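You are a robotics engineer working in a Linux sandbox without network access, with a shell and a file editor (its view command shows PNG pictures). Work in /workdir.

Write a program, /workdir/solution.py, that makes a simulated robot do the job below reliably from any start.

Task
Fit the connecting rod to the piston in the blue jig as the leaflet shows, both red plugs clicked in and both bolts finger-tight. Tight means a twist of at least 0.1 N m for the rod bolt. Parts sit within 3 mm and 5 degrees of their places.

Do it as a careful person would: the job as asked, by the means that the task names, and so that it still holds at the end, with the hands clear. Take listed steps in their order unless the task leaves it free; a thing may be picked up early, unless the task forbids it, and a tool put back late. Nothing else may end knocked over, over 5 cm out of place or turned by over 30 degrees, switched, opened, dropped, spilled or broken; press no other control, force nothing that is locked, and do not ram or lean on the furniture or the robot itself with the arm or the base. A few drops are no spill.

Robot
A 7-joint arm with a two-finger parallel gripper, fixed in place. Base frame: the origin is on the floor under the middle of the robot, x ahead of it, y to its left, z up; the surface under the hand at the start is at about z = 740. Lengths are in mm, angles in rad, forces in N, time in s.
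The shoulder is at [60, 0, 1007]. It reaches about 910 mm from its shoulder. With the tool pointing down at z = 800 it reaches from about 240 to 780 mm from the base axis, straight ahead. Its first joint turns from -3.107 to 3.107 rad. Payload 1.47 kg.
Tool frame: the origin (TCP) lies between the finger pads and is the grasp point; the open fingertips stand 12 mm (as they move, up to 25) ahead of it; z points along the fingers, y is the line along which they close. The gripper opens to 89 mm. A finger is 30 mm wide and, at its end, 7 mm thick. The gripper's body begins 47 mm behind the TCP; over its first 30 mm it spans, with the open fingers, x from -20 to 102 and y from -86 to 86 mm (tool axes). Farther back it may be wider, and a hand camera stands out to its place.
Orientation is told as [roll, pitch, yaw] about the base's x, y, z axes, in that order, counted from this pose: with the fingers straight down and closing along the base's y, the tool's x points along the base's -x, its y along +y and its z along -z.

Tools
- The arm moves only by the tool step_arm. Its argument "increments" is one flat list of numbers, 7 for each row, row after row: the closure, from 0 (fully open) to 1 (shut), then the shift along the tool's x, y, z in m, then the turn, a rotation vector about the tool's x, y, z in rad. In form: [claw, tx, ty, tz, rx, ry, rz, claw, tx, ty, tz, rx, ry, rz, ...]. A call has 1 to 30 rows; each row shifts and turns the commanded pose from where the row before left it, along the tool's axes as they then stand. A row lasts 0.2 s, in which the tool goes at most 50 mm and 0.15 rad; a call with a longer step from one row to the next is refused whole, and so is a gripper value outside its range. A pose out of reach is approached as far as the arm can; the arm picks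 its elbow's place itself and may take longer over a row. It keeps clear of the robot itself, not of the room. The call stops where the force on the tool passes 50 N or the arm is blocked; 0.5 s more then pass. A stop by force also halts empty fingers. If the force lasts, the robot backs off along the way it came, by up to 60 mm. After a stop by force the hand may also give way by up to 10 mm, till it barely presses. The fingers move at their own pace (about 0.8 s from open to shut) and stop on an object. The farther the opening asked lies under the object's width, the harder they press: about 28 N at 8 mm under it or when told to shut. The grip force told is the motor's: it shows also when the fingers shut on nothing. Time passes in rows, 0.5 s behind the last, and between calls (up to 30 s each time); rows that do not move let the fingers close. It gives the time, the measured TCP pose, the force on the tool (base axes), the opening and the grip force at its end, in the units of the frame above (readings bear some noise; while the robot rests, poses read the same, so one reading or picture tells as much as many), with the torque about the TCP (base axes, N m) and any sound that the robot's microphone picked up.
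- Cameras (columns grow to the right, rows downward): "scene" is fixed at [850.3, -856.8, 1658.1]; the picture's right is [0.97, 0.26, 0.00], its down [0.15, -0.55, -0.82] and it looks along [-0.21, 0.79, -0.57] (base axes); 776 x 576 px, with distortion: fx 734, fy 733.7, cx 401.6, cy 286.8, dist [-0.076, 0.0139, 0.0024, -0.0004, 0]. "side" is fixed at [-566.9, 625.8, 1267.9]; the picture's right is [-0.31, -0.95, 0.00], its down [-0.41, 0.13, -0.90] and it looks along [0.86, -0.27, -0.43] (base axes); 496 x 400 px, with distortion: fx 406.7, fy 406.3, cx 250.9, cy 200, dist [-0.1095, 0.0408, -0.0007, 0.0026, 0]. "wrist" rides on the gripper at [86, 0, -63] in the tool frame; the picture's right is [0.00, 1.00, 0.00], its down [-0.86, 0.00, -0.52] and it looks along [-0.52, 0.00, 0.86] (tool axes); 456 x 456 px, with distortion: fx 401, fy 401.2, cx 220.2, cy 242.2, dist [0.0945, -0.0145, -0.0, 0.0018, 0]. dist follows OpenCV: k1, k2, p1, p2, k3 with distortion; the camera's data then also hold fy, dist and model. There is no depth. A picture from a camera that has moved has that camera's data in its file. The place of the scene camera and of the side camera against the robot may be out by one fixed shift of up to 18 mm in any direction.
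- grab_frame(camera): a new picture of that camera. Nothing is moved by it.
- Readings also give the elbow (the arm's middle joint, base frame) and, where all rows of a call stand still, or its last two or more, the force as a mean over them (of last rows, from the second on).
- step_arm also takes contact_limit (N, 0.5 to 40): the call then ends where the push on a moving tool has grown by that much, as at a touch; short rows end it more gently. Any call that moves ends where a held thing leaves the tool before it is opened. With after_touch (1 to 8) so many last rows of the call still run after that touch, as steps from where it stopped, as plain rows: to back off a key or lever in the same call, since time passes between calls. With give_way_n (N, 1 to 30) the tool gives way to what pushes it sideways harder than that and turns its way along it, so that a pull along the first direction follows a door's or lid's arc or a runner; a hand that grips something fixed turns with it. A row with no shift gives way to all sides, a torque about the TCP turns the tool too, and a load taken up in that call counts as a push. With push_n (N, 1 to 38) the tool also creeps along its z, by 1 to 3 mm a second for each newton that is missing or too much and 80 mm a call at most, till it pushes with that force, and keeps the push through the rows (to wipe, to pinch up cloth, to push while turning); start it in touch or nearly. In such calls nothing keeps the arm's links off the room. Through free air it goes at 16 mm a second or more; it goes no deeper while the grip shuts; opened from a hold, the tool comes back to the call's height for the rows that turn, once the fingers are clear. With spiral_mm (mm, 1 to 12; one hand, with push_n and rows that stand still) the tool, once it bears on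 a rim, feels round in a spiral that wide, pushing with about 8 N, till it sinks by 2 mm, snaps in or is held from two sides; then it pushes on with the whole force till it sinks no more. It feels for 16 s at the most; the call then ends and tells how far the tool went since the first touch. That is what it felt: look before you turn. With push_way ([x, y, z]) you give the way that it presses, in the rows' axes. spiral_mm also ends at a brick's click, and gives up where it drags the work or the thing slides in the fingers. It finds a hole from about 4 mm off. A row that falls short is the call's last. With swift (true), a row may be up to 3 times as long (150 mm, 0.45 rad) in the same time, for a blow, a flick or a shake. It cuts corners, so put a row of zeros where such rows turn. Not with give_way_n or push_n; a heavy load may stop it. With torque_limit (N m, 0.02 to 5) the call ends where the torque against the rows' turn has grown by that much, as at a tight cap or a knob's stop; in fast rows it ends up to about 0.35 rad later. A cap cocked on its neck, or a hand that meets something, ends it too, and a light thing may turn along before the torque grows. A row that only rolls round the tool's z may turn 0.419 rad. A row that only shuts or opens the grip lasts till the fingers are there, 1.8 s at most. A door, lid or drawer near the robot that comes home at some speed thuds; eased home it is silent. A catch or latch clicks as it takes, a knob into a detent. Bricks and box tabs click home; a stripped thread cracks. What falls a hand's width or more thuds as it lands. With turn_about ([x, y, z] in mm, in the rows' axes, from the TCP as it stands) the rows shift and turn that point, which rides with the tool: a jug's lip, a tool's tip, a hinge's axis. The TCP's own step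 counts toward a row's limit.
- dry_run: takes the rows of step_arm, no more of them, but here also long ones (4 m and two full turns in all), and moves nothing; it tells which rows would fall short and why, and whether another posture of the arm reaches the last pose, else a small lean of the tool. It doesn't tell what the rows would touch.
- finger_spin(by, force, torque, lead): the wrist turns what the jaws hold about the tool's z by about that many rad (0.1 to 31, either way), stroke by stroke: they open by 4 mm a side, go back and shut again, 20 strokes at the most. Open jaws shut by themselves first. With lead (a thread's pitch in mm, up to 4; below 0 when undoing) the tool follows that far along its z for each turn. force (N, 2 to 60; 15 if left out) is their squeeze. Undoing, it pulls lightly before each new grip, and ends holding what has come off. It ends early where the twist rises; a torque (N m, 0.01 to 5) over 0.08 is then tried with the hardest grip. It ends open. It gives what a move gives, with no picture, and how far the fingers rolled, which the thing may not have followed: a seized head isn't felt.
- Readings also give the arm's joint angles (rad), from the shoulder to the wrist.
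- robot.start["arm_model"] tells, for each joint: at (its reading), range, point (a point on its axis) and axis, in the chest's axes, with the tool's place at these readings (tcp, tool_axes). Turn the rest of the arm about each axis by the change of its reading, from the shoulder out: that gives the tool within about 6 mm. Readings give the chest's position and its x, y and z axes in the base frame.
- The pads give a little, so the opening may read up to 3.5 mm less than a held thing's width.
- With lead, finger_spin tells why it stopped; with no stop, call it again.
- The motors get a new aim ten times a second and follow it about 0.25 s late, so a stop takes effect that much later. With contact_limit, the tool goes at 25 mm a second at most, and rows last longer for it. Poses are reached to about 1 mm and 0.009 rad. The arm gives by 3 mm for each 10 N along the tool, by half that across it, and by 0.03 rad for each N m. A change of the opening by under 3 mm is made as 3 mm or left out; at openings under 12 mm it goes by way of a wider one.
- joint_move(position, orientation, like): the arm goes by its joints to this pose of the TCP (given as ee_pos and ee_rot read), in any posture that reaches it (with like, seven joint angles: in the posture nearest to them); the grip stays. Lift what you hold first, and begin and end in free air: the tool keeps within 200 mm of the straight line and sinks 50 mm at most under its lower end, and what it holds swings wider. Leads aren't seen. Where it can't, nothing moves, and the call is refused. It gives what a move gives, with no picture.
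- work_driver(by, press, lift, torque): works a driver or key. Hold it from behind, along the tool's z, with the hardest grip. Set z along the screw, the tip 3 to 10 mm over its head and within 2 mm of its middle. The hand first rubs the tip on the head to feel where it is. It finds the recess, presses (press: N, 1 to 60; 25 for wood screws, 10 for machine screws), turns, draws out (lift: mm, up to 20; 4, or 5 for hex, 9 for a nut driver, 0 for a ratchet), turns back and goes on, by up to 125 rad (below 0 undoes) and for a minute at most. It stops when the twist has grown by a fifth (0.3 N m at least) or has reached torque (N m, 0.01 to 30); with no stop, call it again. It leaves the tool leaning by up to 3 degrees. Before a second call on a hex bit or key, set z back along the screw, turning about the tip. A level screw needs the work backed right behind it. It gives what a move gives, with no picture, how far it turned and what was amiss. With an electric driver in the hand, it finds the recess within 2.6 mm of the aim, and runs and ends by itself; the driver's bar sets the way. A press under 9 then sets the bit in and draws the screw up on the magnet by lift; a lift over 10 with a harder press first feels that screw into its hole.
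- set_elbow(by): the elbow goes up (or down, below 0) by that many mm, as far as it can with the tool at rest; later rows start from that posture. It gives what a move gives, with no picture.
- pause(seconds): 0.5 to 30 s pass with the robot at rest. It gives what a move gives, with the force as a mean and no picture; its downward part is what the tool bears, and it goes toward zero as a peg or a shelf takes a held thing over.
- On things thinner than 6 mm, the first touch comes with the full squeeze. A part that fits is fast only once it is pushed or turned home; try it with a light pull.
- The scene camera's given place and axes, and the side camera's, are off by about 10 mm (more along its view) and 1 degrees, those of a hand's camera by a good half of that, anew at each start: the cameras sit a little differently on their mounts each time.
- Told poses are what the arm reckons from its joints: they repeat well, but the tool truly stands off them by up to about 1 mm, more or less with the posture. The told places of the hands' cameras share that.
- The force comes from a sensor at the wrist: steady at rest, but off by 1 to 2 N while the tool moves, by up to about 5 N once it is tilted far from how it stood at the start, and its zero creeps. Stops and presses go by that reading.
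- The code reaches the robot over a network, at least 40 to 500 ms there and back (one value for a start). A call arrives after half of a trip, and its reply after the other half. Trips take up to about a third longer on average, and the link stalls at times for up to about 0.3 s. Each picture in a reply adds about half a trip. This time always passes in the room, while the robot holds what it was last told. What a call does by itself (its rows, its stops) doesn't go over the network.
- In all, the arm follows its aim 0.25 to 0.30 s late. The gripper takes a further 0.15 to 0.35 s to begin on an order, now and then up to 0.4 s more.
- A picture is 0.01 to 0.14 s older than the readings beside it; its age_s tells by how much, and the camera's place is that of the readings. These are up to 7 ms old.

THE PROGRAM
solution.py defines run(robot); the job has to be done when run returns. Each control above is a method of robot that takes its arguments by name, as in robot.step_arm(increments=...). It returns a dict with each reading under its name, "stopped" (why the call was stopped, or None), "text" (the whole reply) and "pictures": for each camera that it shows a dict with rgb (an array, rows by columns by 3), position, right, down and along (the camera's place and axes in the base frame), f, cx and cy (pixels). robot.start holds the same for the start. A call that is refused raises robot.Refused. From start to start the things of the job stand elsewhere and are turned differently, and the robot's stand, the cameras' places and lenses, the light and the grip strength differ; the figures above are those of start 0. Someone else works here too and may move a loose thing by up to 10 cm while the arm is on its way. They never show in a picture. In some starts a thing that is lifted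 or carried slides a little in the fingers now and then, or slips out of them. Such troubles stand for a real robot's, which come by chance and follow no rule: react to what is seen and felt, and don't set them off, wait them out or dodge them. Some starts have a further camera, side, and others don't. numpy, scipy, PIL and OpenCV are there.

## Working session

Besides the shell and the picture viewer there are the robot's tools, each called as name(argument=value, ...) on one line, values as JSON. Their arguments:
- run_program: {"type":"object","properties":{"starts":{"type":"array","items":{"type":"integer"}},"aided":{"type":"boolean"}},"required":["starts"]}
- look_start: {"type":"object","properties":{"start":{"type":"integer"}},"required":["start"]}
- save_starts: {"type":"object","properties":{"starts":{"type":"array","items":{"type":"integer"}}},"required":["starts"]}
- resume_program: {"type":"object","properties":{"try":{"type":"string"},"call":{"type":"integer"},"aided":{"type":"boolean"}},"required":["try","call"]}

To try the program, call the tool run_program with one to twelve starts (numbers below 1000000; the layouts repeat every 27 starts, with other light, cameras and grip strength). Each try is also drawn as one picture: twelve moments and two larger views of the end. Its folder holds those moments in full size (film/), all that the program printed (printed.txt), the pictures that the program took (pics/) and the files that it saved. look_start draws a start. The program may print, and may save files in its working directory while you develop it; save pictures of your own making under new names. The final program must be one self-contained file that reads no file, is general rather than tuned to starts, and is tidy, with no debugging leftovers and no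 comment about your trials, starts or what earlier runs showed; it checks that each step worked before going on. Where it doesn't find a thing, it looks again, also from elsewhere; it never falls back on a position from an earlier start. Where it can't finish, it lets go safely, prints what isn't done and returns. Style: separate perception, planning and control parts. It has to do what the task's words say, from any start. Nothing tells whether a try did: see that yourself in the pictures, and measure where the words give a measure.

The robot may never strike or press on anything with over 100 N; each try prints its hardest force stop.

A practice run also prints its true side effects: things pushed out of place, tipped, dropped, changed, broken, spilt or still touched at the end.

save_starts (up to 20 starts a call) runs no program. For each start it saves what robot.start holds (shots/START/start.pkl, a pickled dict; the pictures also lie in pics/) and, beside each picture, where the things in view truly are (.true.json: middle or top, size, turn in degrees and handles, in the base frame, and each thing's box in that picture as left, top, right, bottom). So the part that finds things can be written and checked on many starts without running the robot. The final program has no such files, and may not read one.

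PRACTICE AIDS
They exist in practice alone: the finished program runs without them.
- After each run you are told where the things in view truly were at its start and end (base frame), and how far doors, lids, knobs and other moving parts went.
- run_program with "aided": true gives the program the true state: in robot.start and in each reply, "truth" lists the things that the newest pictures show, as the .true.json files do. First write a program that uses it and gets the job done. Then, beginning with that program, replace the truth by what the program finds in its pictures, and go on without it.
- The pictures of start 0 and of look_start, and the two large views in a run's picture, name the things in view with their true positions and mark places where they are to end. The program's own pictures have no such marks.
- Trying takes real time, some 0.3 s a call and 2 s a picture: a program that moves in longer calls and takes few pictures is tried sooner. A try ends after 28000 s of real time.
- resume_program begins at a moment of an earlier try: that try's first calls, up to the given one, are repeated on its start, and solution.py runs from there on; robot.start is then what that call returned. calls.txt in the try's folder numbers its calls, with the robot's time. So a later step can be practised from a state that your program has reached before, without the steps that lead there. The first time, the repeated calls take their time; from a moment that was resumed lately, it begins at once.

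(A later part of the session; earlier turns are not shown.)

```bash
cd /workdir && cut -c1-200 runs/033_start2/log.txt | grep -v "^ *confirm True.*by 0\.[0-9] mm" | head -170
```

```text
cal [-4.1  8.5  4.7] r[ 0.2 -0.5  0.2] mount [ 6.5 -4.  -6.4] r[-0.6  0.3 -0.1] 4
cal [-0.1 -0.1 -1.1] r[-0.   0.   0.2] mount [ 5.8 -4.2 -5.6] r[-0.5  0.5 -0.2] 20
fixtures stand [152. -60.] wide board [-205.   14.] narrow board [270.   0.] leaflet [-577.   45.] 3s
cal [ 0.1 -0.1 -0.2] r[ 0.  0. -0.] mount [ 5.8 -4.8 -5.5] r[-0.6  0.5 -0.2] 25
fixtures stand [152. -60.] wide board [-205.   14.] narrow board [270.   1.] leaflet [-578.   45.] 4s
review 25 new: core [ 408.4 -109.9   27.9] z[-0.24  0.97 -0.  ] 0.57; plug [271.5 -89.   26.8] z[-1.   -0.02  0.  ] 0.48; plug [-204.9   -5.5   27.1] z[ 1.    0.   -0.01] 0.49; sleeve [-170.6 -146.2  
== rod 0.0 [c90 p24] clock 161 real 152 cpu 47
  plan ('[151.7 -59.8 161. ] tilt 0 lean -0 cam 96', 'w 24.0 op 37', '') 1s
  pads 0.65 [0.6 0.2] 0.4 deg p28
  picked op 24.0 F[-0.2 -0.4 -4.4] refit 0.1 mm 0.0 deg bias [ 0.56 -0.18  0.18  0.    0.01  0.  ] [c107 p28]
  carried [ -0.1   0.4 190. ] tilt 0 lean 0 cam 90 gap 0 op 32.0 [c108 p28]
  pads 0.60 [-0.5 -0. ] -0.5 deg p29
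  jig seen [0.1 0.6 0.6]
  advanced short -0.8 [  0.3   0.7 189.8] F[-0.1 -2.2  2.6] op 24.0  [c113 p29]
  left [ -0.    0.7 232.1] F[ 0.3 -0.2 -0.3] op 32.0  [c115 p29]
  check 0.69 [-0.3  0.4 -0.3] r[-0.1  0.  -0.1] [c122 p31]
== pin 0.0 [c122 p31] clock 266 real 232 cpu 49
  plan ('[-97.9 -91.2  32.6] tilt 20 lean 0 cam -18', 'w 27.0 op 40', '') 15s
  pads 0.67 [ 1.3 -1.6] -1.0 deg p35
  picked op 26.8 F[-0.2 -1.  -2.9] refit 1.0 mm 1.4 deg bias [ 1.28  0.17 -1.58 -0.   -0.02 -0.  ] [c140 p35]
  carried [-67.   -0.2  71.3] tilt 21 lean 0 cam -180 gap 37 op 35.0 [c144 p35]
  pads 0.69 [ 1.3 -0.5] 0.0 deg p36
  carried [-65.6  -0.7  71.2] tilt 21 lean 0 cam 180 gap 37 op 35.0 [c147 p36]
  jig seen [-0.7 -0.1 -0.8]
  true_up 1.3 0.004 -> 0.2 0.007
  advanced short -0.6 [-65.8  -1.   71.3] F[-1.2 -0.3 -3.2] op 26.8  [c152 p37]
  left [-82.7  -1.  113.7] F[-0.7 -1.   0. ] op 35.2  [c154 p37]
  jig seen [-1.  -0.3 -0.6]
  advanced short -2.8 [-60.   -0.1  69.1] F[-1.9 -1.4  0.1] op 6.8  [c161 p38]
== right plug 0.0 [c162 p38] clock 364 real 316 cpu 66
  plan ('[292.2 -88.7  48.9] tilt 0 lean 0 cam 1', 'w 15.5 op 28', '') 1s
  pads 0.45 [ 0.8 -0.6] 0.1 deg p42
  picked op 15.6 F[-0.8  0.1 -0.2] refit 0.1 mm 0.1 deg bias [ 0.84  0.03 -0.57  0.    0.    0.  ] [c181 p42]
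  route JLL 2s
  carried [ 60.8 -21.3  66.5] tilt 75 lean -75 cam -0 gap 0 op 23.5 [c187 p42]
  pads 0.38 [-0.1  0.5] -0.4 deg p43
  carried [ 60.8 -22.2  65.7] tilt 75 lean -75 cam -1 gap 0 op 23.5 [c190 p43]
  jig seen [ 0.3 -1.   0. ]
  *** heard: snap [c194 p44]
  touch 8 [ 60.5 -23.4  66.4] F[ 3.2 -1.4  2.2] op 15.6 the force on the tool changed by as much as w to go 5.5 [c194 p44]
  advanced short -0.6 [ 60.5 -23.4  66.4] F[ 3.2 -1.4  2.2] op 15.6 the force on the tool changed by as much as w [c194 p44]
  left [ 83.3 -24.5  66.2] F[ 2.1 -1.4 -0.9] op 23.6  [c198 p44]
== left plug 0.0 [c198 p44] clock 447 real 374 cpu 70
  route LLJL 2s
  plan ('[-229.3   -5.7   47.2] tilt 14 lean -0 cam 180', 'w 15.5 op 28', '') 1s
  pads 0.49 [ 0.6 -0.4] 0.1 deg p48
  picked op 15.6 F[-1.   0.1 -0.1] refit 0.4 mm 0.2 deg bias [ 0.57  0.09 -0.37 -0.    0.   -0.01] [c220 p48]
  carried [-63.5   0.1  80.1] tilt 14 lean 0 cam 180 gap 0 op 23.5 [c222 p48]
  pads 0.56 [0.2 0.2] -0.2 deg p49
  jig seen [ 1.1  0.1 -0.7]
  *** heard: snap [c226 p49]
  touch 8 [-63.7   0.1  81. ] F[-1.4 -1.5  2.7] op 15.6 the force on the tool changed by as much as w to go 7.4 [c226 p49]
  advanced short 1.2 [-63.7   0.1  81. ] F[-1.4 -1.5  2.7] op 15.6 the force on the tool changed by as much as w [c226 p49]
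  left [-75.1  -0.7 123.6] F[-0.  -1.3 -0.2] op 23.6  [c230 p49]
== rear sleeve 0.0 [c230 p49] clock 524 real 426 cpu 73
  confirm True sleeve [-170.7 -146.7    7.1] z[-0.   -0.09  1.  ] 0.66 by 1.1 mm 5.2 deg [c236 p51]
  plan ('[-170.8 -155.1   34.7] tilt 10 lean 0 cam 90', 'w 11.4 op 24', '') 8s
  pads 0.67 [ 2.9 -3.8] -4.5 deg p53
  picked op 11.6 F[-0.9  0.  -0.7] refit 0.8 mm 3.0 deg bias [ 2.88  0.08 -3.78 -0.01 -0.08  0.  ] [c244 p53]
  carried [ -7.6  35.1 225.6] tilt 13 lean 1 cam 15 gap 1.5 op 19.4 [c246 p53]
  pads 0.60 [-0.3 -0. ] 0.0 deg p54
  jig seen [0.6 0.1 0.3]
  touch 4 [ -7.1  35.4 230.6] F[ 0.9 -0.9 -0.3] op 11.6 the force on the tool changed by as much as w to go 9.2 [c250 p54]
  advanced short 4.7 [ -7.1  35.4 230.6] F[ 0.9 -0.9 -0.3] op 11.6 the force on the tool changed by as much as w [c250 p54]
  spiral 6 3 moved [ 0.1 -1.  -6.6] [ -7.   34.3 224. ] F[ 0.5 -2.   3.6] op 11.6 it sank and bears again, or is held from two  [c251 p54]
  left [  2.  38. 267.] F[ 0.6 -0.3 -0.7] op 19.6  [c253 p54]
  check 0.69 [ 0.4 -0.1 -0.1] r[ 3.  -3.  -1.4] [c260 p56]
== front sleeve 0.0 [c260 p56] clock 586 real 478 cpu 82
  confirm True sleeve [-30.6 122.6   8.2] z[0.08 0.08 0.99] 0.42 by 1.4 mm 6.3 deg [c267 p58]
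  plan ('[-39.7 118.1  34.8] tilt 54 lean 1 cam 32', 'w 11.4 op 24', '') 10s
  pads 0.56 [ 3.8 -2.9] -0.3 deg p60
  picked op 12.0 F[-1.9  0.4 -0.1] refit 1.0 mm 7.0 deg bias [ 3.83  0.27 -2.95  0.   -0.    0.  ] [c276 p60]
  carried [  4.8 -46.4 226.4] tilt 53 lean 2 cam 123 gap 3 op 19.4 [c281 p60]
  pads 0.48 [1.1 0.2] 6.0 deg p61
  carried [ -9.  -35.9 226.8] tilt 47 lean 2 cam 2 gap 3 op 19.4 [c287 p61]
  jig seen [-0.  -0.3  0.3]
  touch 4 [ -9.3 -36.3 231.6] F[-1.4 -1.6  0.9] op 12.0 the force on the tool changed by as much as w to go 10.5 [c291 p62]
  advanced short 4.5 [ -9.3 -36.3 231.6] F[-1.4 -1.6  0.9] op 12.0 the force on the tool changed by as much as w [c291 p62]
  spiral 6 3 moved [ 2.6  1.5 -4.8] [ -6.8 -34.9 226.8] F[-1.2 -2.3  5.8] op 12.0 it sank and bears again, or is held from two  [c292 p62]
  left [-38.9 -34.1 257.3] F[-1.2 -1.7  0.1] op 18.8  [c294 p62]
  check 0.68 [-0.3  0.4  0.5] r[ 1.9  2.8 -0.6] [c301 p64]
== lower shell 0.0 [c301 p64] clock 680 real 557 cpu 94
  plan ('[ -55. -116.   41.] tilt 45 lean 0 cam -9', 'w 52.8 op 66', 'STAGE [380.  -22.   26.4]') 5s
  pads 0.78 [ 0.2 -0.2] -0.0 deg p68
  picked op 52.4 F[-1.5  1.6  0.1] refit 0.5 mm 0.3 deg bias [ 0.22  0.02 -0.22  0.   -0.    0.  ] [c321 p68]
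  carried [378.3 -20.8  41.9] tilt 45 lean 0 cam -29 gap 0 op 65.8 [c326 p68]
  advanced short -0.7 [378.8 -19.4  41.3] F[-2.2 -1.4  1.8] op 52.4  [c328 p68]
  left [350.3  -2.6  72.9] F[-1.8 -1.4  0.4] op 66.4  [c330 p68]
  plan ('[380.9 -20.4  25.8] tilt 0 lean -0 cam 60', 'w 23.7 op 37', '') 3s
  pads 0.77 [-0.4  0.3] -0.1 deg p72
  picked op 23.6 F[-0.3 -0.2 -0.2] refit 0.4 mm 0.4 deg bias [-0.38 -0.08  0.27  0.   -0.   -0.  ] [c346 p72]
  carried [  0.   -0.1 200.4] tilt 0 lean -0 cam 90 gap 4.5 op 31.7 [c349 p72]
  pads 0.60 [ 0.5 -0.4] -0.0 deg p73
  carried [  0.6  -0.6 201.5] tilt 0 lean 0 cam 90 gap 6 op 31.7 [c352 p73]
  jig seen [-0.1  0.5  0.4]
  touch 4 [  0.5   0.  197.6] F[0.  0.1 0.4] op 23.6 the force on the tool changed by as much as w to go 4.7 [c356 p74]
  advanced short -4.4 [  0.5   0.  197.6] F[0.  0.1 0.4] op 23.6 the force on the tool changed by as much as w [c356 p74]
  left [  1.    0.4 243. ] F[-0.1 -0.3 -0.1] op 32.0  [c358 p74]
  check 0.68 [-0.1  0.5 -0.4] r[-0.6  0.1  0.1] [c364 p76]
  jig seen [-0.1 -0.  -0.3]
  touch 5 [ -0.4   0.5 220.7] F[-0.1  0.   0.8] op 42.4 the force on the tool changed by as much as w to go 4.3 [c370 p77]
  advanced short -0.8 [ -0.4   0.5 220.7] F[-0.1  0.   0.8] op 42.4 the force on the tool changed by as much as w [c370 p77]
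  check 0.69 [ 0.   0.2 -0.4] r[-0.7 -0.   0.2] [c377 p79]
== core 0.0 [c377 p79] clock 853 real 678 cpu 104
  plan ('[ 408.7 -110.2   52.5] tilt 0 lean 0 cam 14', 'w 31.6 op 45', '') 1s
  true_up 0.9 0.004 -> 0.9 0.006
  pads 0.33 [ 0.5 -0.5] -24.8 deg p83
  picked op 32.0 F[-0.2  0.  -0.7] refit 0.4 mm 0.7 deg bias [ 0.47  0.01 -0.51  0.01 -0.43 -0.  ] [c395 p83]
  carried [ -0.2  -0.5 220.3] tilt 1 lean 0 cam 91 gap 0 op 39.6 [c397 p83]
  pads 0.39 [-0.9  1.5] 1.6 deg p84
  carried [ -0.7   0.4 222.1] tilt 2 lean 0 cam 91 gap 0 op 39.6 [c400 p84]
  jig seen [-0.   0.3  0.1]
  advanced short -2.2 [ -0.2   0.3 220. ] F[ 0.1 -0.1 -0.4] op 32.0  [c404 p85]
  left [ -0.9   1.4 265.3] F[ 0.3 -0.1 -0.2] op 40.0  [c406 p85]
  check 0.48 [ 0.4  0.2 -0.7] r[ 0.6  0.6 -0. ] [c412 p87]
== upper shell 0.0 [c412 p87] clock 920 real 718 cpu 106
  confirm False shell [410.3  59.7  -0.1] z[0. 0. 1.] 0.68 by 0.0 mm 0.0 deg [c422 p89]
  search shell [410.3  59.8  13.1]
    review 6 new: cap [610.7  24.    9.4] z[ 0.87  0.29 -0.4 ] 0.52; pin [628.   19.4   0. ] z[ 0.01  1.   -0.  ] 0.49; shell [349.8  34.5  -0.1] z[0. 0. 1.] 0.63; sleeve [535.1  14.8   1.7] z[0.07 1.
  plan ('[348.4  29.   46.2] tilt 0 lean -0 cam 75', 'w 23.7 op 37', '') 1s
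  pads 0.71 [-0.1  0.1] -0.5 deg p99
  picked op 23.6 F[ 0.  -0.1 -0.5] refit 0.5 mm 0.7 deg bias [-0.12  0.02  0.11  0.   -0.01 -0.  ] [c459 p99]
  carried [ -0.   -5.2 250.5] tilt 1 lean 0 cam 90 gap 7.5 op 31.7 [c462 p99]
  pads 0.74 [ 0.7 -1.4] 0.9 deg p100
  carried [  0.2  -5.4 250.7] tilt 2 lean 1 cam 91 gap 9 op 31.7 [c465 p100]
  jig seen [0.1 0.3 0.6]
  touch 4 [  0.5  -5.1 248.2] F[ 0.  -0.1  0.8] op 23.6 the force on the tool changed by as much as w to go 8.9 [c469 p101]
  advanced short -3.1 [  0.5  -5.1 248.2] F[ 0.  -0.1  0.8] op 23.6 the force on the tool changed by as much as w [c469 p101]
  left [  0.8  -4.5 293.6] F[-0.1 -0.  -0.3] op 32.0  [c471 p101]
  check 0.68 [-1.1  0.5 -0.3] r[-4.  -0.2 -0.2] [c477 p103]
== cap 0.0 [c477 p103] clock 1045 real 801 cpu 116
  plan ('[481.4  -1.3  49.2] tilt 20 lean 0 cam 1', 'w 24.0 op 37', '') 1s
  pads 0.58 [-0.7  0.9] -1.1 deg p107
  picked op 24.0 F[-0.8  1.3 -2.4] refit 0.2 mm 0.7 deg bias [-0.67 -0.12  0.91  0.   -0.02  0.  ] [c495 p107]
  carried [ -0.2 -20.1 247.2] tilt 20 lean 0 cam 90 gap 1.5 op 32.0 [c497 p107]
  pads 0.59 [ 2. -1.] 1.1 deg p108
  carried [  0.3 -20.9 246. ] tilt 19 lean 0 cam 90 gap 1.5 op 32.0 [c500 p108]
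  jig seen [0.1 0.1 1.2]
  touch 4 [  0.5 -21.  246.1] F[ 0.5  0.6 -0.5] op 24.0 the force on the tool changed by as much as w to go 3.4 [c504 p109]
  advanced short -1.1 [  0.5 -21.  246.1] F[ 0.5  0.6 -0.5] op 24.0 the force on the tool changed by as much as w [c504 p109]
  left [  0.8 -36.7 289.1] F[ 1.  -0.1 -0.2] op 32.0  [c506 p109]
  check 0.66 [ 0.5 -0.1 -0.1] r[-0.1 -0.4  0.1] [c515 p111]
== rear bolt 0.0 [c515 p111] clock 1115 real 864 cpu 118
  plan ('[-261.    49.5   38. ] tilt 10 lean 0 cam 1', 'w 13.6 op 27', '') 6s
  pads 0.60 [1.3 0.7] 5.7 deg p115
  picked op 16.0 F[-0.1 -0.6 -0.9] refit 0.3 mm 0.6 deg bias [ 1.34  0.19  0.69 -0.    0.1  -0.01] [c532 p115]
  carried [ 11.7  29.7 252.6] tilt 60 lean 0 cam 151 gap 8 op 21.6 [c537 p115]
  pads 0.48 [-2.1  1.2] -7.2 deg p116
  carried [ 18.2  36.6 253. ] tilt 67 lean 0 cam -179 gap 8 op 21.6 [c541 p116]
  jig seen [-0.  -0.3  0.6]
  touch 4 [ 18.1  36.5 280. ] F[ 1.7  0.6 -0.3] op 16.0 the force on the tool changed by as much as w to go 12.4 [c544 p117]
  advanced short 26.4 [ 18.1  36.5 280. ] F[ 1.7  0.6 -0.3] op 16.0 the force on the tool changed by as much as w [c544 p117]
  spiral 6 3 moved [ -4.2  -3.5 -33.7] [ 13.9  33.  246.3] F[2.1 0.3 2.7] op 14.8 it sank and bears again, or is held from two  [c545 p117]
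  *** heard: thud [c546 p117]
  left [ 54.8  33.7 263.9] F[ 1.8  0.4 -1.2] op 21.6  [c547 p117]
  check 0.17 [-3.1  1.1 -2.4] r[-4.5 -6.3 -1.7] [c554 p119]
  !!! it sits 2.8 mm and 8 degrees off [c554 p119]
== rear bolt 0.5 [c554 p119] clock 1205 real 958 cpu 125
  plan ('[-278.9  -43.3   37.7] tilt 8 lean -0 cam 105', 'w 13.6 op 27', '') 7s
  pads 0.62 [-0.2  0.1] -0.1 deg p123
  picked op 16.4 F[-0.4  0.1 -0.1] refit 0.4 mm 0.5 deg bias [-0.24 -0.02  0.11 -0.   -0.    0.  ] [c574 p123]
  carried [ 19.9  36.3 248.9] tilt 75 lean 1 cam -177 gap 13 op 21.6 [c578 p123]
  pads 0.48 [0.2 0.6] -0.0 deg p124
  carried [ 20.6  36.  248.8] tilt 75 lean -0 cam -180 gap 13 op 21.6 [c581 p124]
  jig seen [ 0.8 -0.1  0.7]
  true_up 2.5 0.005 -> 0.7 0.009
  advanced short 0.3 [ 21.1  36.  249.9] F[ 1.8  0.1 -1. ] op 16.4  [c586 p125]
  left [ 65.7  35.7 262.1] F[ 2.1  0.5 -0.8] op 21.2  [c588 p125]
  check 0.49 [-0.4  0.1  6.7] r[ 0.3  0.2 -0.2] [c597 p127]
  jig seen [0.2 0.2 0.4]
```

View /workdir/runs/033_start2/film.png

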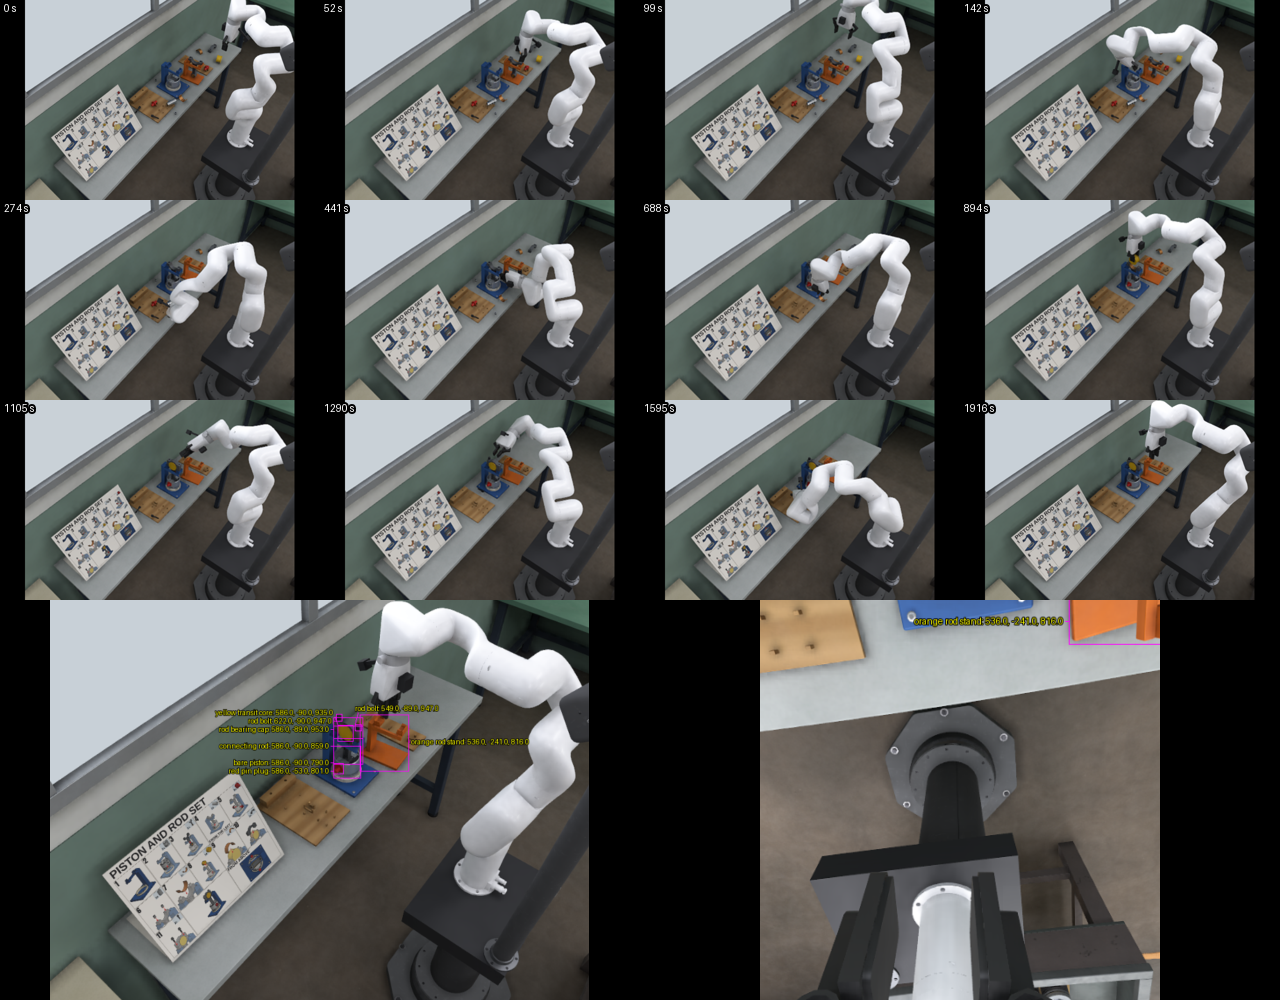

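```bash
cd /workdir && cut -c1-200 runs/033_start2/log.txt | grep -v "^ *confirm True.*by 0\.[0-9] mm" | tail -n +171; echo; cut -c1-180 runs/033_start0/log.txt | grep -v "^ *confirm True.*by 0\.[0-9] mm" | tail -n +7
```

```text
  advanced short -0.6 [  0.2  36.8 252.4] F[-0.  -0.4  0.3] op 26.4  [c604 p128]
  screw False 12.008 [  0.2  35.4 250.8] F[ 0.  -0.4 -0.4] op 20.0  [c605 p128]
  screw False 12.008 [  0.9  36.5 249.9] F[0.1 0.9 1.6] op 20.0  [c606 p128]
  screw True 1.187 [  1.8  35.7 250.4] F[-0.   0.6  1.2] op 20.0 the twist at the wrist rose to the torque ask [c607 p128]
  check 0.48 [0.2 0.2 1.1] r[ 0.6 -0.2 -1.8] [c616 p130]
== front bolt 0.0 [c616 p130] clock 1449 real 1270 cpu 134
  search bolt None
    fixtures stand [152. -60.] wide board [-205.   14.] narrow board [270.   0.] leaflet [-578.   45.] 4s
      confirm False sleeve [535.1  14.8   1.7] z[0.07 1.   0.05] 0.35 by 0.0 mm 0.0 deg [c678 p146]
    review 16 new: shell [244.7 -89.8  20.5] z[ 0.11  0.05 -0.99] 0.30; bolt [-78.   30.9   8.2] z[-0.07 -0.99  0.12] 0.40; shell [179.2  -4.5   3.6] z[0.29 0.04 0.96] 0.42; shell [121.1  11.3  26.3] 
  plan ('[-90.9  44.4  25.9] tilt 2 lean 0 cam 175', 'w 52.0 op 56', 'STAGE [414.  -70.2   8.2]') 18s
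  pads 0.42 [-1.2  0.9] -0.5 deg p150
  picked op 49.6 F[0.  0.2 0.1] refit 0.2 mm 0.8 deg bias [-1.23 -0.3   0.92  0.   -0.01 -0.01] [c703 p150]
  carried [432.4 -76.4  26. ] tilt 1 lean -0 cam 24 gap 0 op 65.0 [c708 p150]
  touch 4 [432.1 -76.4  26.6] F[-0.4 -0.1  1. ] op 49.6 the force on the tool changed by as much as w to go 5.6 [c710 p150]
  advanced short 0.6 [432.1 -76.4  26.6] F[-0.4 -0.1  1. ] op 49.6 the force on the tool changed by as much as w [c710 p150]
  left [432.5 -76.7  72.4] F[ 0.   0.2 -0. ] op 65.2  [c712 p150]
  confirm True bolt [415.9 -68.5   8.2] z[-0.39  0.91  0.12] 0.57 by 1.9 mm 3.4 deg [c719 p152]
  plan ('[410.6 -56.2  29.5] tilt 8 lean 0 cam -67', 'w 13.6 op 27', '') 7s
  pads 0.52 [-0.3  0.2] 0.9 deg p154
  picked op 16.4 F[ 0.1  0.5 -0.5] refit 0.9 mm 1.7 deg bias [-0.26 -0.02  0.19 -0.    0.02  0.  ] [c730 p154]
  carried [ 15.1 -52.2 243.7] tilt 77 lean -0 cam -45 gap 8 op 21.6 [c733 p154]
  pads 0.50 [0.6 0.7] -8.4 deg p155
  carried [ 12.3 -49.3 247.4] tilt 68 lean 0 cam -46 gap 8 op 21.6 [c737 p155]
  jig seen [ 0.5 -0.3 -0.1]
  touch 4 [ 12.7 -48.9 276.4] F[ 2.6  0.7 -0.4] op 16.4 the force on the tool changed by as much as w to go 15.2 [c740 p156]
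  advanced short 29.1 [ 12.7 -48.9 276.4] F[ 2.6  0.7 -0.4] op 16.4 the force on the tool changed by as much as w [c740 p156]
  spiral 6 3 moved [  0.6  -1.2 -32.3] [ 13.2 -50.2 244.1] F[2.8 0.  1.9] op 16.4 it sank and bears again, or is held from two  [c741 p156]
  left [ 42.4 -79.4 260.6] F[ 2.4  0.5 -1.2] op 21.2  [c743 p156]
  check 0.49 [-1.1  0.3  5.9] r[-0.1 -0.9  5.2] [c751 p158]
  jig seen [0.1 0.1 0.7]
  advanced short -0.7 [  0.1 -36.4 252.6] F[-0.1  0.2 -0.2] op 26.4  [c758 p159]
  screw False 12.008 [  0.2 -36.8 250.9] F[-0.2 -0.3  0. ] op 22.4  [c759 p159]
  screw False 12.008 [ -0.  -35.9 251. ] F[-0.2 -0.1 -0.7] op 22.8  [c760 p159]
  screw True 1.361 [ -0.8 -35.8 250.8] F[-0.1 -0.3 -0.2] op 20.0 the twist at the wrist rose to the torque ask [c761 p159]
  check 0.50 [-0.4 -0.1  1.5] r[-0.4  0.5  3.2] [c769 p161]
end [c770 p161] clock 1915 real 1726 cpu 186

== rod 0.0 [c94 p24] clock 144 real 150 cpu 52
  plan ('[160.1 -53.1 161.3] tilt 0 lean -0 cam 98', 'w 24.0 op 37', '') 1s
  pads 0.63 [-0.   0.1] 0.0 deg p28
  picked op 24.1 F[-0.4  0.1 -4.5] refit 0.1 mm 0.2 deg bias [-0.01  0.1   0.07  0.    0.   -0.  ] [c112 p28]
  carried [ -0.2   0.1 189.4] tilt 0 lean 0 cam 90 gap 0 op 32.0 [c113 p28]
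  pads 0.59 [ 0.7 -0.7] -0.1 deg p29
  carried [  0.5  -0.7 188.7] tilt 0 lean 0 cam 90 gap 0 op 32.0 [c116 p29]
  jig seen [-0.3  0.7  0.8]
  touch 8 [  0.3  -0.3 189.4] F[-0.6 -0.9 -1.2] op 24.1 the force on the tool changed by as much as w to go 2.9 [c121 p30]
  advanced short -0.1 [  0.3  -0.3 189.4] F[-0.6 -0.9 -1.2] op 24.1 the force on the tool changed by as much as w [c121 p30]
  left [  0.4  -0.6 235.2] F[-0.1 -0.4  0.1] op 31.8  [c123 p30]
  check 0.60 [ 0.6 -0.1  0.1] r[0.  0.  0.4] [c130 p32]
== pin 0.0 [c130 p32] clock 246 real 226 cpu 54
  plan ('[-280.7   17.9   37.8] tilt 10 lean -0 cam -124', 'w 27.0 op 40', '') 14s
  pads 0.69 [ 1.8 -1.4] 0.3 deg p36
  picked op 27.4 F[-0.2 -1.1 -2. ] refit 0.9 mm 0.1 deg bias [ 1.83 -0.05 -1.35  0.    0.01 -0.  ] [c147 p36]
  carried [-65.5  -0.4  76.5] tilt 10 lean 1 cam 180 gap 37 op 35.0 [c149 p36]
  pads 0.63 [-0.6  0.5] 0.4 deg p37
  carried [-66.2   0.4  76.8] tilt 11 lean 1 cam 180 gap 37 op 35.0 [c152 p37]
  jig seen [-0.   0.1 -1. ]
  advanced short 0.7 [-67.    0.5  76.9] F[-1.  -0.4  0.6] op 27.4  [c156 p38]
  left [-74.7  -0.7 120.9] F[-0.  -0.1  0.1] op 34.8  [c158 p38]
  jig seen [-0.3 -0.2 -0.7]
  advanced short -3.2 [-58.9  -0.4  69.4] F[-1.1  0.6  0.2] op 5.2  [c165 p39]
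== right plug 0.0 [c166 p39] clock 320 real 291 cpu 69
  plan ('[ 296.2 -107.3   45.9] tilt 0 lean 0 cam -1', 'w 15.5 op 28', '') 1s
  pads 0.48 [ 0.7 -0.5] 0.1 deg p43
  picked op 15.5 F[-0.4  0.   0. ] refit 0.4 mm 0.1 deg bias [ 0.68  0.05 -0.54 -0.    0.    0.  ] [c186 p43]
  carried [ 60.4 -18.5  65.8] tilt 75 lean -75 cam 0 gap 0 op 23.5 [c191 p43]
  pads 0.42 [-0.6  0.3] 0.2 deg p44
  carried [ 61.  -18.8  65.4] tilt 75 lean -75 cam 0 gap 0 op 19.5 [c194 p44]
  jig seen [ 0.1 -0.5 -0.4]
  true_up 1.6 0.006 -> 0.8 0.007
  *** heard: snap [c199 p45]
  advanced short -0.7 [ 60.3 -19.1  66. ] F[ 8.1 -0.7  2.2] op 15.5  [c199 p45]
  left [101.3 -19.3  65.1] F[ 0.9 -3.2  0. ] op 19.2  [c203 p45]
== left plug 0.0 [c203 p45] clock 397 real 347 cpu 72
  plan ('[-229.1  -29.9   46.5] tilt 14 lean -0 cam 180', 'w 15.5 op 28', '') 1s
  pads 0.48 [0.1 0.1] 0.5 deg p49
  picked op 15.5 F[-0.5  0.1  0.3] refit 0.1 mm 0.6 deg bias [ 0.05 -0.03  0.11 -0.    0.01  0.  ] [c225 p49]
  carried [-63.7   0.   79.9] tilt 15 lean 0 cam 180 gap 0 op 23.5 [c227 p49]
  pads 0.55 [ 0.4 -0.2] -1.2 deg p50
  jig seen [ 0.3 -0.2 -1.2]
  true_up 0.9 0.002 -> 0.4 0.002
  *** heard: snap [c232 p50]
  touch 8 [-63.5   0.3  80.4] F[-1.2  0.1  3.5] op 15.5 the force on the tool changed by as much as w to go 6.4 [c232 p50]
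  advanced short 0.1 [-63.5   0.3  80.4] F[-1.2  0.1  3.5] op 15.5 the force on the tool changed by as much as w [c232 p50]
  left [-75.    0.1 123.3] F[-0.6  0.1  0.5] op 23.3  [c236 p50]
== rear sleeve 0.0 [c236 p50] clock 459 real 388 cpu 74
  plan ('[-63.8 120.4  35. ] tilt 44 lean -5 cam 40', 'w 11.4 op 24', '') 7s
  pads 0.55 [ 1.8 -2.1] 2.2 deg p54
  picked op 11.5 F[-0.5 -1.6 -0.1] refit 0.2 mm 2.4 deg bias [ 1.81 -0.02 -2.06 -0.    0.04 -0.  ] [c251 p54]
  carried [  6.8  35.8 227.6] tilt 45 lean -2 cam 163 gap 3 op 19.4 [c257 p54]
  pads 0.44 [ 2.2 -2.2] -1.6 deg p55
  !!! the sleeve cannot be brought to its place as it is held [c259 p55]
recover [  7.1  36.3 248.5] F[-0.8 -1.8  0.2] op 11.5  [c259 p55]
touch 4 [-62.6 121.3  34.8] F[ 0.9 -1.5  0.7] op 11.5 the force on the tool changed by as much as w to go 5.0 [c268 p55]
advanced short -0.2 [-62.6 121.3  34.8] F[ 0.9 -1.5  0.7] op 11.5 the force on the tool changed by as much as w [c268 p55]
left [-83.4  97.5  66.4] F[ 0.8 -1.3  0. ] op 24.8  [c270 p55]
== rear sleeve 0.5 [c270 p55] clock 542 real 470 cpu 82
  confirm True sleeve [-60.5 127.    7.8] z[0. 0. 1.] 0.50 by 2.4 mm 3.9 deg [c276 p57]
  plan ('[-70.7 116.9  30.6] tilt 15 lean -0 cam -135', 'w 11.4 op 24', '') 7s
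  true_up 1.8 0.002 -> 1.0 0.003
  pads 0.53 [ 3.1 -3.5] -3.4 deg p59
  picked op 11.5 F[-0.4 -0.7  0. ] refit 0.8 mm 1.9 deg bias [ 3.09 -0.18 -3.48  0.01 -0.06 -0.  ] [c289 p59]
  carried [ 12.3  28.9 221.7] tilt 17 lean -1 cam -30 gap 3 op 19.4 [c294 p59]
  pads 0.61 [-2.   2.3] 6.4 deg p60
  carried [ 13.8  22.7 220. ] tilt 23 lean -1 cam -45 gap 1.5 op 19.4 [c297 p60]
  jig seen [ 0.   0.1 -0.1]
  touch 4 [ 13.4  23.4 219.6] F[-0.1 -0.7  1.3] op 11.5 the force on the tool changed by as much as w to go 4.3 [c301 p61]
  advanced short -0.3 [ 13.4  23.4 219.6] F[-0.1 -0.7  1.3] op 11.5 the force on the tool changed by as much as w [c301 p61]
  left [ 25.2  10.4 261.1] F[ 0.4 -1.6 -0.2] op 19.6  [c303 p61]
  check 0.61 [ 1.6 -0.1  0.7] r[ 1.8 -3.5  1.1] [c309 p63]
== front sleeve 0.0 [c309 p63] clock 623 real 534 cpu 90
  confirm True sleeve [-100.8   77.5    9.1] z[0.24 0.21 0.95] 0.44 by 1.7 mm 14.1 deg [c321 p65]
  plan ('[-94.2  83.4  36.7] tilt 12 lean -4 cam -149', 'w 11.4 op 24', '') 10s
  pads 0.62 [ 1.  -2.9] -17.7 deg p67
  picked op 11.8 F[-0.4 -0.1  0.1] refit 0.6 mm 3.0 deg bias [ 1.02 -0.15 -2.86 -0.01 -0.31  0.  ] [c330 p67]
  carried [ -0.3 -37.6 227.3] tilt 28 lean -2 cam 1 gap 1.5 op 19.4 [c333 p67]
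  pads 0.48 [-0.1  0. ] 0.2 deg p68
  carried [ -0.  -36.7 227.4] tilt 28 lean -2 cam 151 gap 1.5 op 19.4 [c338 p68]
  jig seen [ 0.3 -0.2 -0.1]
  touch 4 [  0.1 -36.3 233.3] F[-1.7  0.7  1.2] op 11.5 the force on the tool changed by as much as w to go 10.5 [c342 p69]
  advanced short 6.0 [  0.1 -36.3 233.3] F[-1.7  0.7  1.2] op 11.5 the force on the tool changed by as much as w [c342 p69]
  spiral 6 3 moved [-3.6  4.2 -3.7] [ -3.5 -32.1 229.6] F[-1.6  1.4  6.5] op 11.5 it sank and bears again, or is held from two  [c343 p69]
  spiral 6 5 moved [ 1.1 -1.8  0.1] [ -2.3 -33.9 229.7] F[-1.1 -0.2  6.4] op 11.5 it sank and bears again, or is held from two  [c344 p69]
  !!! it does not go in [c345 p69]
recover [ -2.  -33.9 249.7] F[-1.6  0.6  0.3] op 11.5  [c345 p69]
touch 4 [-94.5  83.6  36.4] F[-0.3 -0.6  0.8] op 11.5 the force on the tool changed by as much as w to go 4.7 [c351 p69]
advanced short -0.3 [-94.5  83.6  36.4] F[-0.3 -0.6  0.8] op 11.5 the force on the tool changed by as much as w [c351 p69]
left [-103.9   81.2   80.4] F[-0.1 -0.4  0.1] op 24.8  [c353 p69]
== front sleeve 0.5 [c353 p69] clock 739 real 643 cpu 102
  confirm True sleeve [-99.8  76.3   9.4] z[0.24 0.25 0.94] 0.43 by 3.0 mm 5.0 deg [c363 p71]
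  plan ('[-93.3  83.3  36.7] tilt 12 lean -6 cam -148', 'w 11.4 op 24', '') 9s
  true_up 1.1 0.003 -> 0.2 0.003
  pads 0.61 [ 1.3 -2.5] -19.3 deg p73
  picked op 11.5 F[-0.3  0.3  0.1] refit 0.8 mm 4.5 deg bias [ 1.26 -0.18 -2.44 -0.01 -0.34  0.  ] [c375 p73]
  carried [  1.1 -34.7 228.7] tilt 29 lean -4 cam 152 gap 3 op 19.4 [c378 p73]
  pads 0.42 [ 0.9 -1.2] 2.2 deg p74
  carried [ -0.1 -38.4 227.7] tilt 31 lean -5 cam 3 gap 3 op 19.4 [c383 p74]
  jig seen [ 0.2 -0.2 -0. ]
  true_up 1.0 0.003 -> 1.1 0.002
  touch 4 [  1.1 -38.  232.9] F[-0.5 -1.5  1. ] op 11.5 the force on the tool changed by as much as w to go 11.3 [c388 p75]
  advanced short 5.3 [  1.1 -38.  232.9] F[-0.5 -1.5  1. ] op 11.5 the force on the tool changed by as much as w [c388 p75]
  spiral 6 3 moved [ 3.5 -1.3 -3.1] [  4.6 -39.3 229.8] F[ 0.4 -1.3  5.6] op 11.5  [c389 p75]
  left [ 22.1 -41.9 263.5] F[-0.9 -1.5  0.3] op 19.6  [c391 p75]
  check 0.65 [ 1.4 -1.1  4.5] r[ 9.  20.6  0.3] [c397 p77]
  !!! it sits 4.9 mm and 22 degrees off [c397 p77]
== front sleeve 1.0 [c397 p77] clock 848 real 746 cpu 112
  plan ('[ 10.9 -40.6 225.2] tilt 23 lean 1 cam -17', 'w 11.4 op 24', '') 8s
  pads 0.70 [-0.8  0.5] -1.9 deg p81
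  picked op 12.6 F[-1.3 -0.5  0.3] refit 1.1 mm 3.9 deg bias [-0.79 -0.01  0.48 -0.   -0.03  0.  ] [c413 p81]
  carried [  0.6 -37.3 224.1] tilt 4 lean 1 cam 150 gap 1.5 op 19.4 [c415 p81]
  pads 0.39 [ 2.7 -1.8] 1.6 deg p82
  carried [ -2.4 -35.2 223.6] tilt 2 lean 1 cam -30 gap 3 op 19.4 [c419 p82]
  jig seen [ 0.3 -0.2  0.7]
  touch 4 [ -1.7 -35.6 223. ] F[-0.1 -0.7  0.8] op 11.8 the force on the tool changed by as much as w to go 4.8 [c423 p83]
  advanced short -1.3 [ -1.7 -35.6 223. ] F[-0.1 -0.7  0.8] op 11.8 the force on the tool changed by as much as w [c423 p83]
  left [ -3.7 -34.3 268.8] F[-0.1 -0.4  0.3] op 19.2  [c425 p83]
  check 0.62 [-1.6 -0.5  0.3] r[0.3 4.5 2.2] [c432 p85]
== lower shell 0.0 [c432 p85] clock 909 real 791 cpu 121
  plan ('[138.2  92.6  26.7] tilt 0 lean 0 cam 7', 'w 23.7 op 31', 'STAGE [  60.  -126.9   26.4]') 4s
  true_up 2.3 0.001 -> 0.7 0.001
  pads 0.66 [ 0.2 -0.2] 0.2 deg p89
  picked op 23.7 F[-0.4 -0.2  0.2] refit 0.6 mm 0.2 deg bias [ 0.23  0.07 -0.19 -0.    0.   -0.  ] [c455 p89]
  carried [  55.5 -143.6   28. ] tilt 0 lean 0 cam 75 gap 0 op 36.7 [c458 p89]
  touch 4 [  56.  -143.2   26.6] F[ 0.1 -0.6  0.5] op 23.7 the force on the tool changed by as much as w to go 3.7 [c460 p89]
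  advanced short -1.4 [  56.  -143.2   26.6] F[ 0.1 -0.6  0.5] op 23.7 the force on the tool changed by as much as w [c460 p89]
  left [  55.5 -143.3   72.2] F[-0.1 -0.6  0.4] op 36.6  [c462 p89]
  plan ('[  60.8 -126.5   26.2] tilt 0 lean -0 cam 75', 'w 23.7 op 37', '') 3s
  pads 0.77 [-0.1  0.1] -0.0 deg p93
  picked op 23.7 F[-0.3 -0.1  0.1] refit 0.3 mm 0.1 deg bias [-0.12 -0.04  0.14  0.   -0.   -0.  ] [c480 p93]
  carried [ -0.1   0.3 201.7] tilt 0 lean 0 cam 90 gap 6 op 31.7 [c483 p93]
  pads 0.68 [0.3 0.2] -0.0 deg p94
  jig seen [-0.1  0.3  0.6]
  touch 4 [ -0.2   0.9 198.1] F[-0.1 -0.2  0.7] op 23.7 the force on the tool changed by as much as w to go 4.8 [c487 p94]
  advanced short -4.2 [ -0.2   0.9 198.1] F[-0.1 -0.2  0.7] op 23.7 the force on the tool changed by as much as w [c487 p94]
  left [  0.    0.4 244.1] F[ 0.1 -0.6  0.3] op 31.1  [c489 p94]
  check 0.60 [-0.  -0.   0.5] r[1.3 0.7 0.8] [c495 p96]
  jig seen [-0.  -0.1 -0.2]
  touch 5 [  0.    0.9 221.2] F[-0.1 -0.3  1.1] op 42.5 the force on the tool changed by as much as w to go 4.7 [c501 p97]
  advanced short -0.4 [  0.    0.9 221.2] F[-0.1 -0.3  1.1] op 42.5 the force on the tool changed by as much as w [c501 p97]
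  check 0.64 [ 0.4  0.1 -0.2] r[ 2.8  0.3 -0.2] [c509 p99]
== core 0.0 [c509 p99] clock 1077 real 907 cpu 132
  confirm True core [ 433.7 -109.6   28. ] z[-0.16  0.99 -0.  ] 0.48 by 1.2 mm 0.4 deg [c515 p101]
  plan ('[ 427.4 -110.5   51.7] tilt 15 lean 0 cam 9', 'w 31.6 op 45', '') 1s
  pads 0.38 [-1.2  1.4] 15.3 deg p103
  picked op 31.8 F[0.3 0.  0.1] refit 0.5 mm 2.0 deg bias [-1.22  0.44  1.43 -0.01  0.27 -0.01] [c524 p103]
  carried [ -0.5   0.1 220.9] tilt 1 lean 1 cam 92 gap 0 op 39.6 [c526 p103]
  pads 0.41 [-0.1 -1. ] 1.0 deg p104
  carried [ -0.9   0.4 219.9] tilt 1 lean 1 cam 91 gap 0 op 39.6 [c529 p104]
  jig seen [0.  0.3 0.8]
  advanced short -0.6 [ -0.2   0.7 220.1] F[ 0.1 -0.8  3.8] op 31.8  [c533 p105]
  left [ -0.9   0.2 263.1] F[-0.1 -0.5  0.4] op 40.0  [c535 p105]
  check 0.46 [0.1 0.2 0.2] r[ 6.  -0.1  1.6] [c541 p107]
== upper shell 0.0 [c541 p107] clock 1130 real 940 cpu 133
  plan ('[396.6  73.4  32.7] tilt 45 lean -0 cam 86', 'w 23.7 op 37', 'STAGE [  60. -127.   -0.]') 2s
  pads 0.69 [0.1 0.2] -1.1 deg p111
  picked op 23.7 F[-0.5 -3.  -0.3] refit 0.6 mm 1.8 deg bias [ 0.08 -0.05  0.19  0.   -0.02  0.  ] [c562 p111]
  carried [  78.3 -145.3   32. ] tilt 47 lean -0 cam 135 gap 0 op 36.7 [c566 p111]
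  touch 4 [  78.4 -144.8   33.5] F[ 1.1 -3.   0.5] op 23.7 the force on the tool changed by as much as w to go 6.5 [c568 p111]
  advanced short 1.5 [  78.4 -144.8   33.5] F[ 1.1 -3.   0.5] op 23.7 the force on the tool changed by as much as w [c568 p111]
  left [ 102.  -168.9   64.3] F[ 0.6 -2.7  0.1] op 36.6  [c570 p111]
  confirm True shell [  60.7 -127.5    0.2] z[0. 0. 1.] 0.62 by 1.2 mm 0.2 deg [c577 p113]
  plan ('[  60.7 -127.4   46.6] tilt 0 lean 0 cam -45', 'w 23.7 op 37', '') 1s
  pads 0.73 [ 0. -0.] 0.0 deg p115
  picked op 23.7 F[-0.3 -0.7  0.1] refit 0.3 mm 1.2 deg bias [ 0.    0.07 -0.04  0.    0.   -0.  ] [c589 p115]
  carried [  0.    1.1 250.3] tilt 1 lean -0 cam 90 gap 7.5 op 31.7 [c593 p115]
  pads 0.60 [-0.8  0.8] -2.7 deg p116
  carried [  0.2   0.3 251.1] tilt 2 lean -0 cam 90 gap 7.5 op 31.7 [c596 p116]
  jig seen [0.  0.4 1.1]
  touch 4 [  0.3   1.  247.9] F[ 0.4 -0.9  1.2] op 23.7 the force on the tool changed by as much as w to go 6.2 [c600 p117]
  advanced short -4.3 [  0.3   1.  247.9] F[ 0.4 -0.9  1.2] op 23.7 the force on the tool changed by as much as w [c600 p117]
  left [  0.1   0.3 291.7] F[ 0.3 -0.6  0.4] op 31.8  [c602 p117]
  check 0.57 [4.9 0.5 1.1] r[ 2.  -7.   0.9] [c608 p119]
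  !!! it sits 3.4 mm and 7 degrees off [c608 p119]
== upper shell 0.5 [c608 p119] clock 1266 real 1034 cpu 139
  confirm True shell [  2.2   0.4 196.4] z[-0.01 -0.04  1.  ] 0.70 by 1.3 mm 6.7 deg [c614 p121]
  plan None 7s
  !!! there is no way to take the shell [c614 p121]
== upper shell 1.0 [c614 p121] clock 1271 real 1044 cpu 146
  plan None 7s
  !!! there is no way to take the shell [c621 p123]
== upper shell 1.5 [c621 p123] clock 1286 real 1057 cpu 153
  plan None 7s
  !!! there is no way to take the shell [c628 p125]
== upper shell 2.0 [c628 p125] clock 1300 real 1070 cpu 159
  plan None 7s
  !!! there is no way to take the shell [c635 p127]
== upper shell 2.5 [c635 p127] clock 1313 real 1083 cpu 166
  plan None 7s
  !!! there is no way to take the shell [c642 p129]
== upper shell 3.0 [c642 p129] clock 1327 real 1096 cpu 174
  plan None 7s
  !!! there is no way to take the shell [c649 p131]
end [c651 p131] clock 1352 real 1113 cpu 181
```

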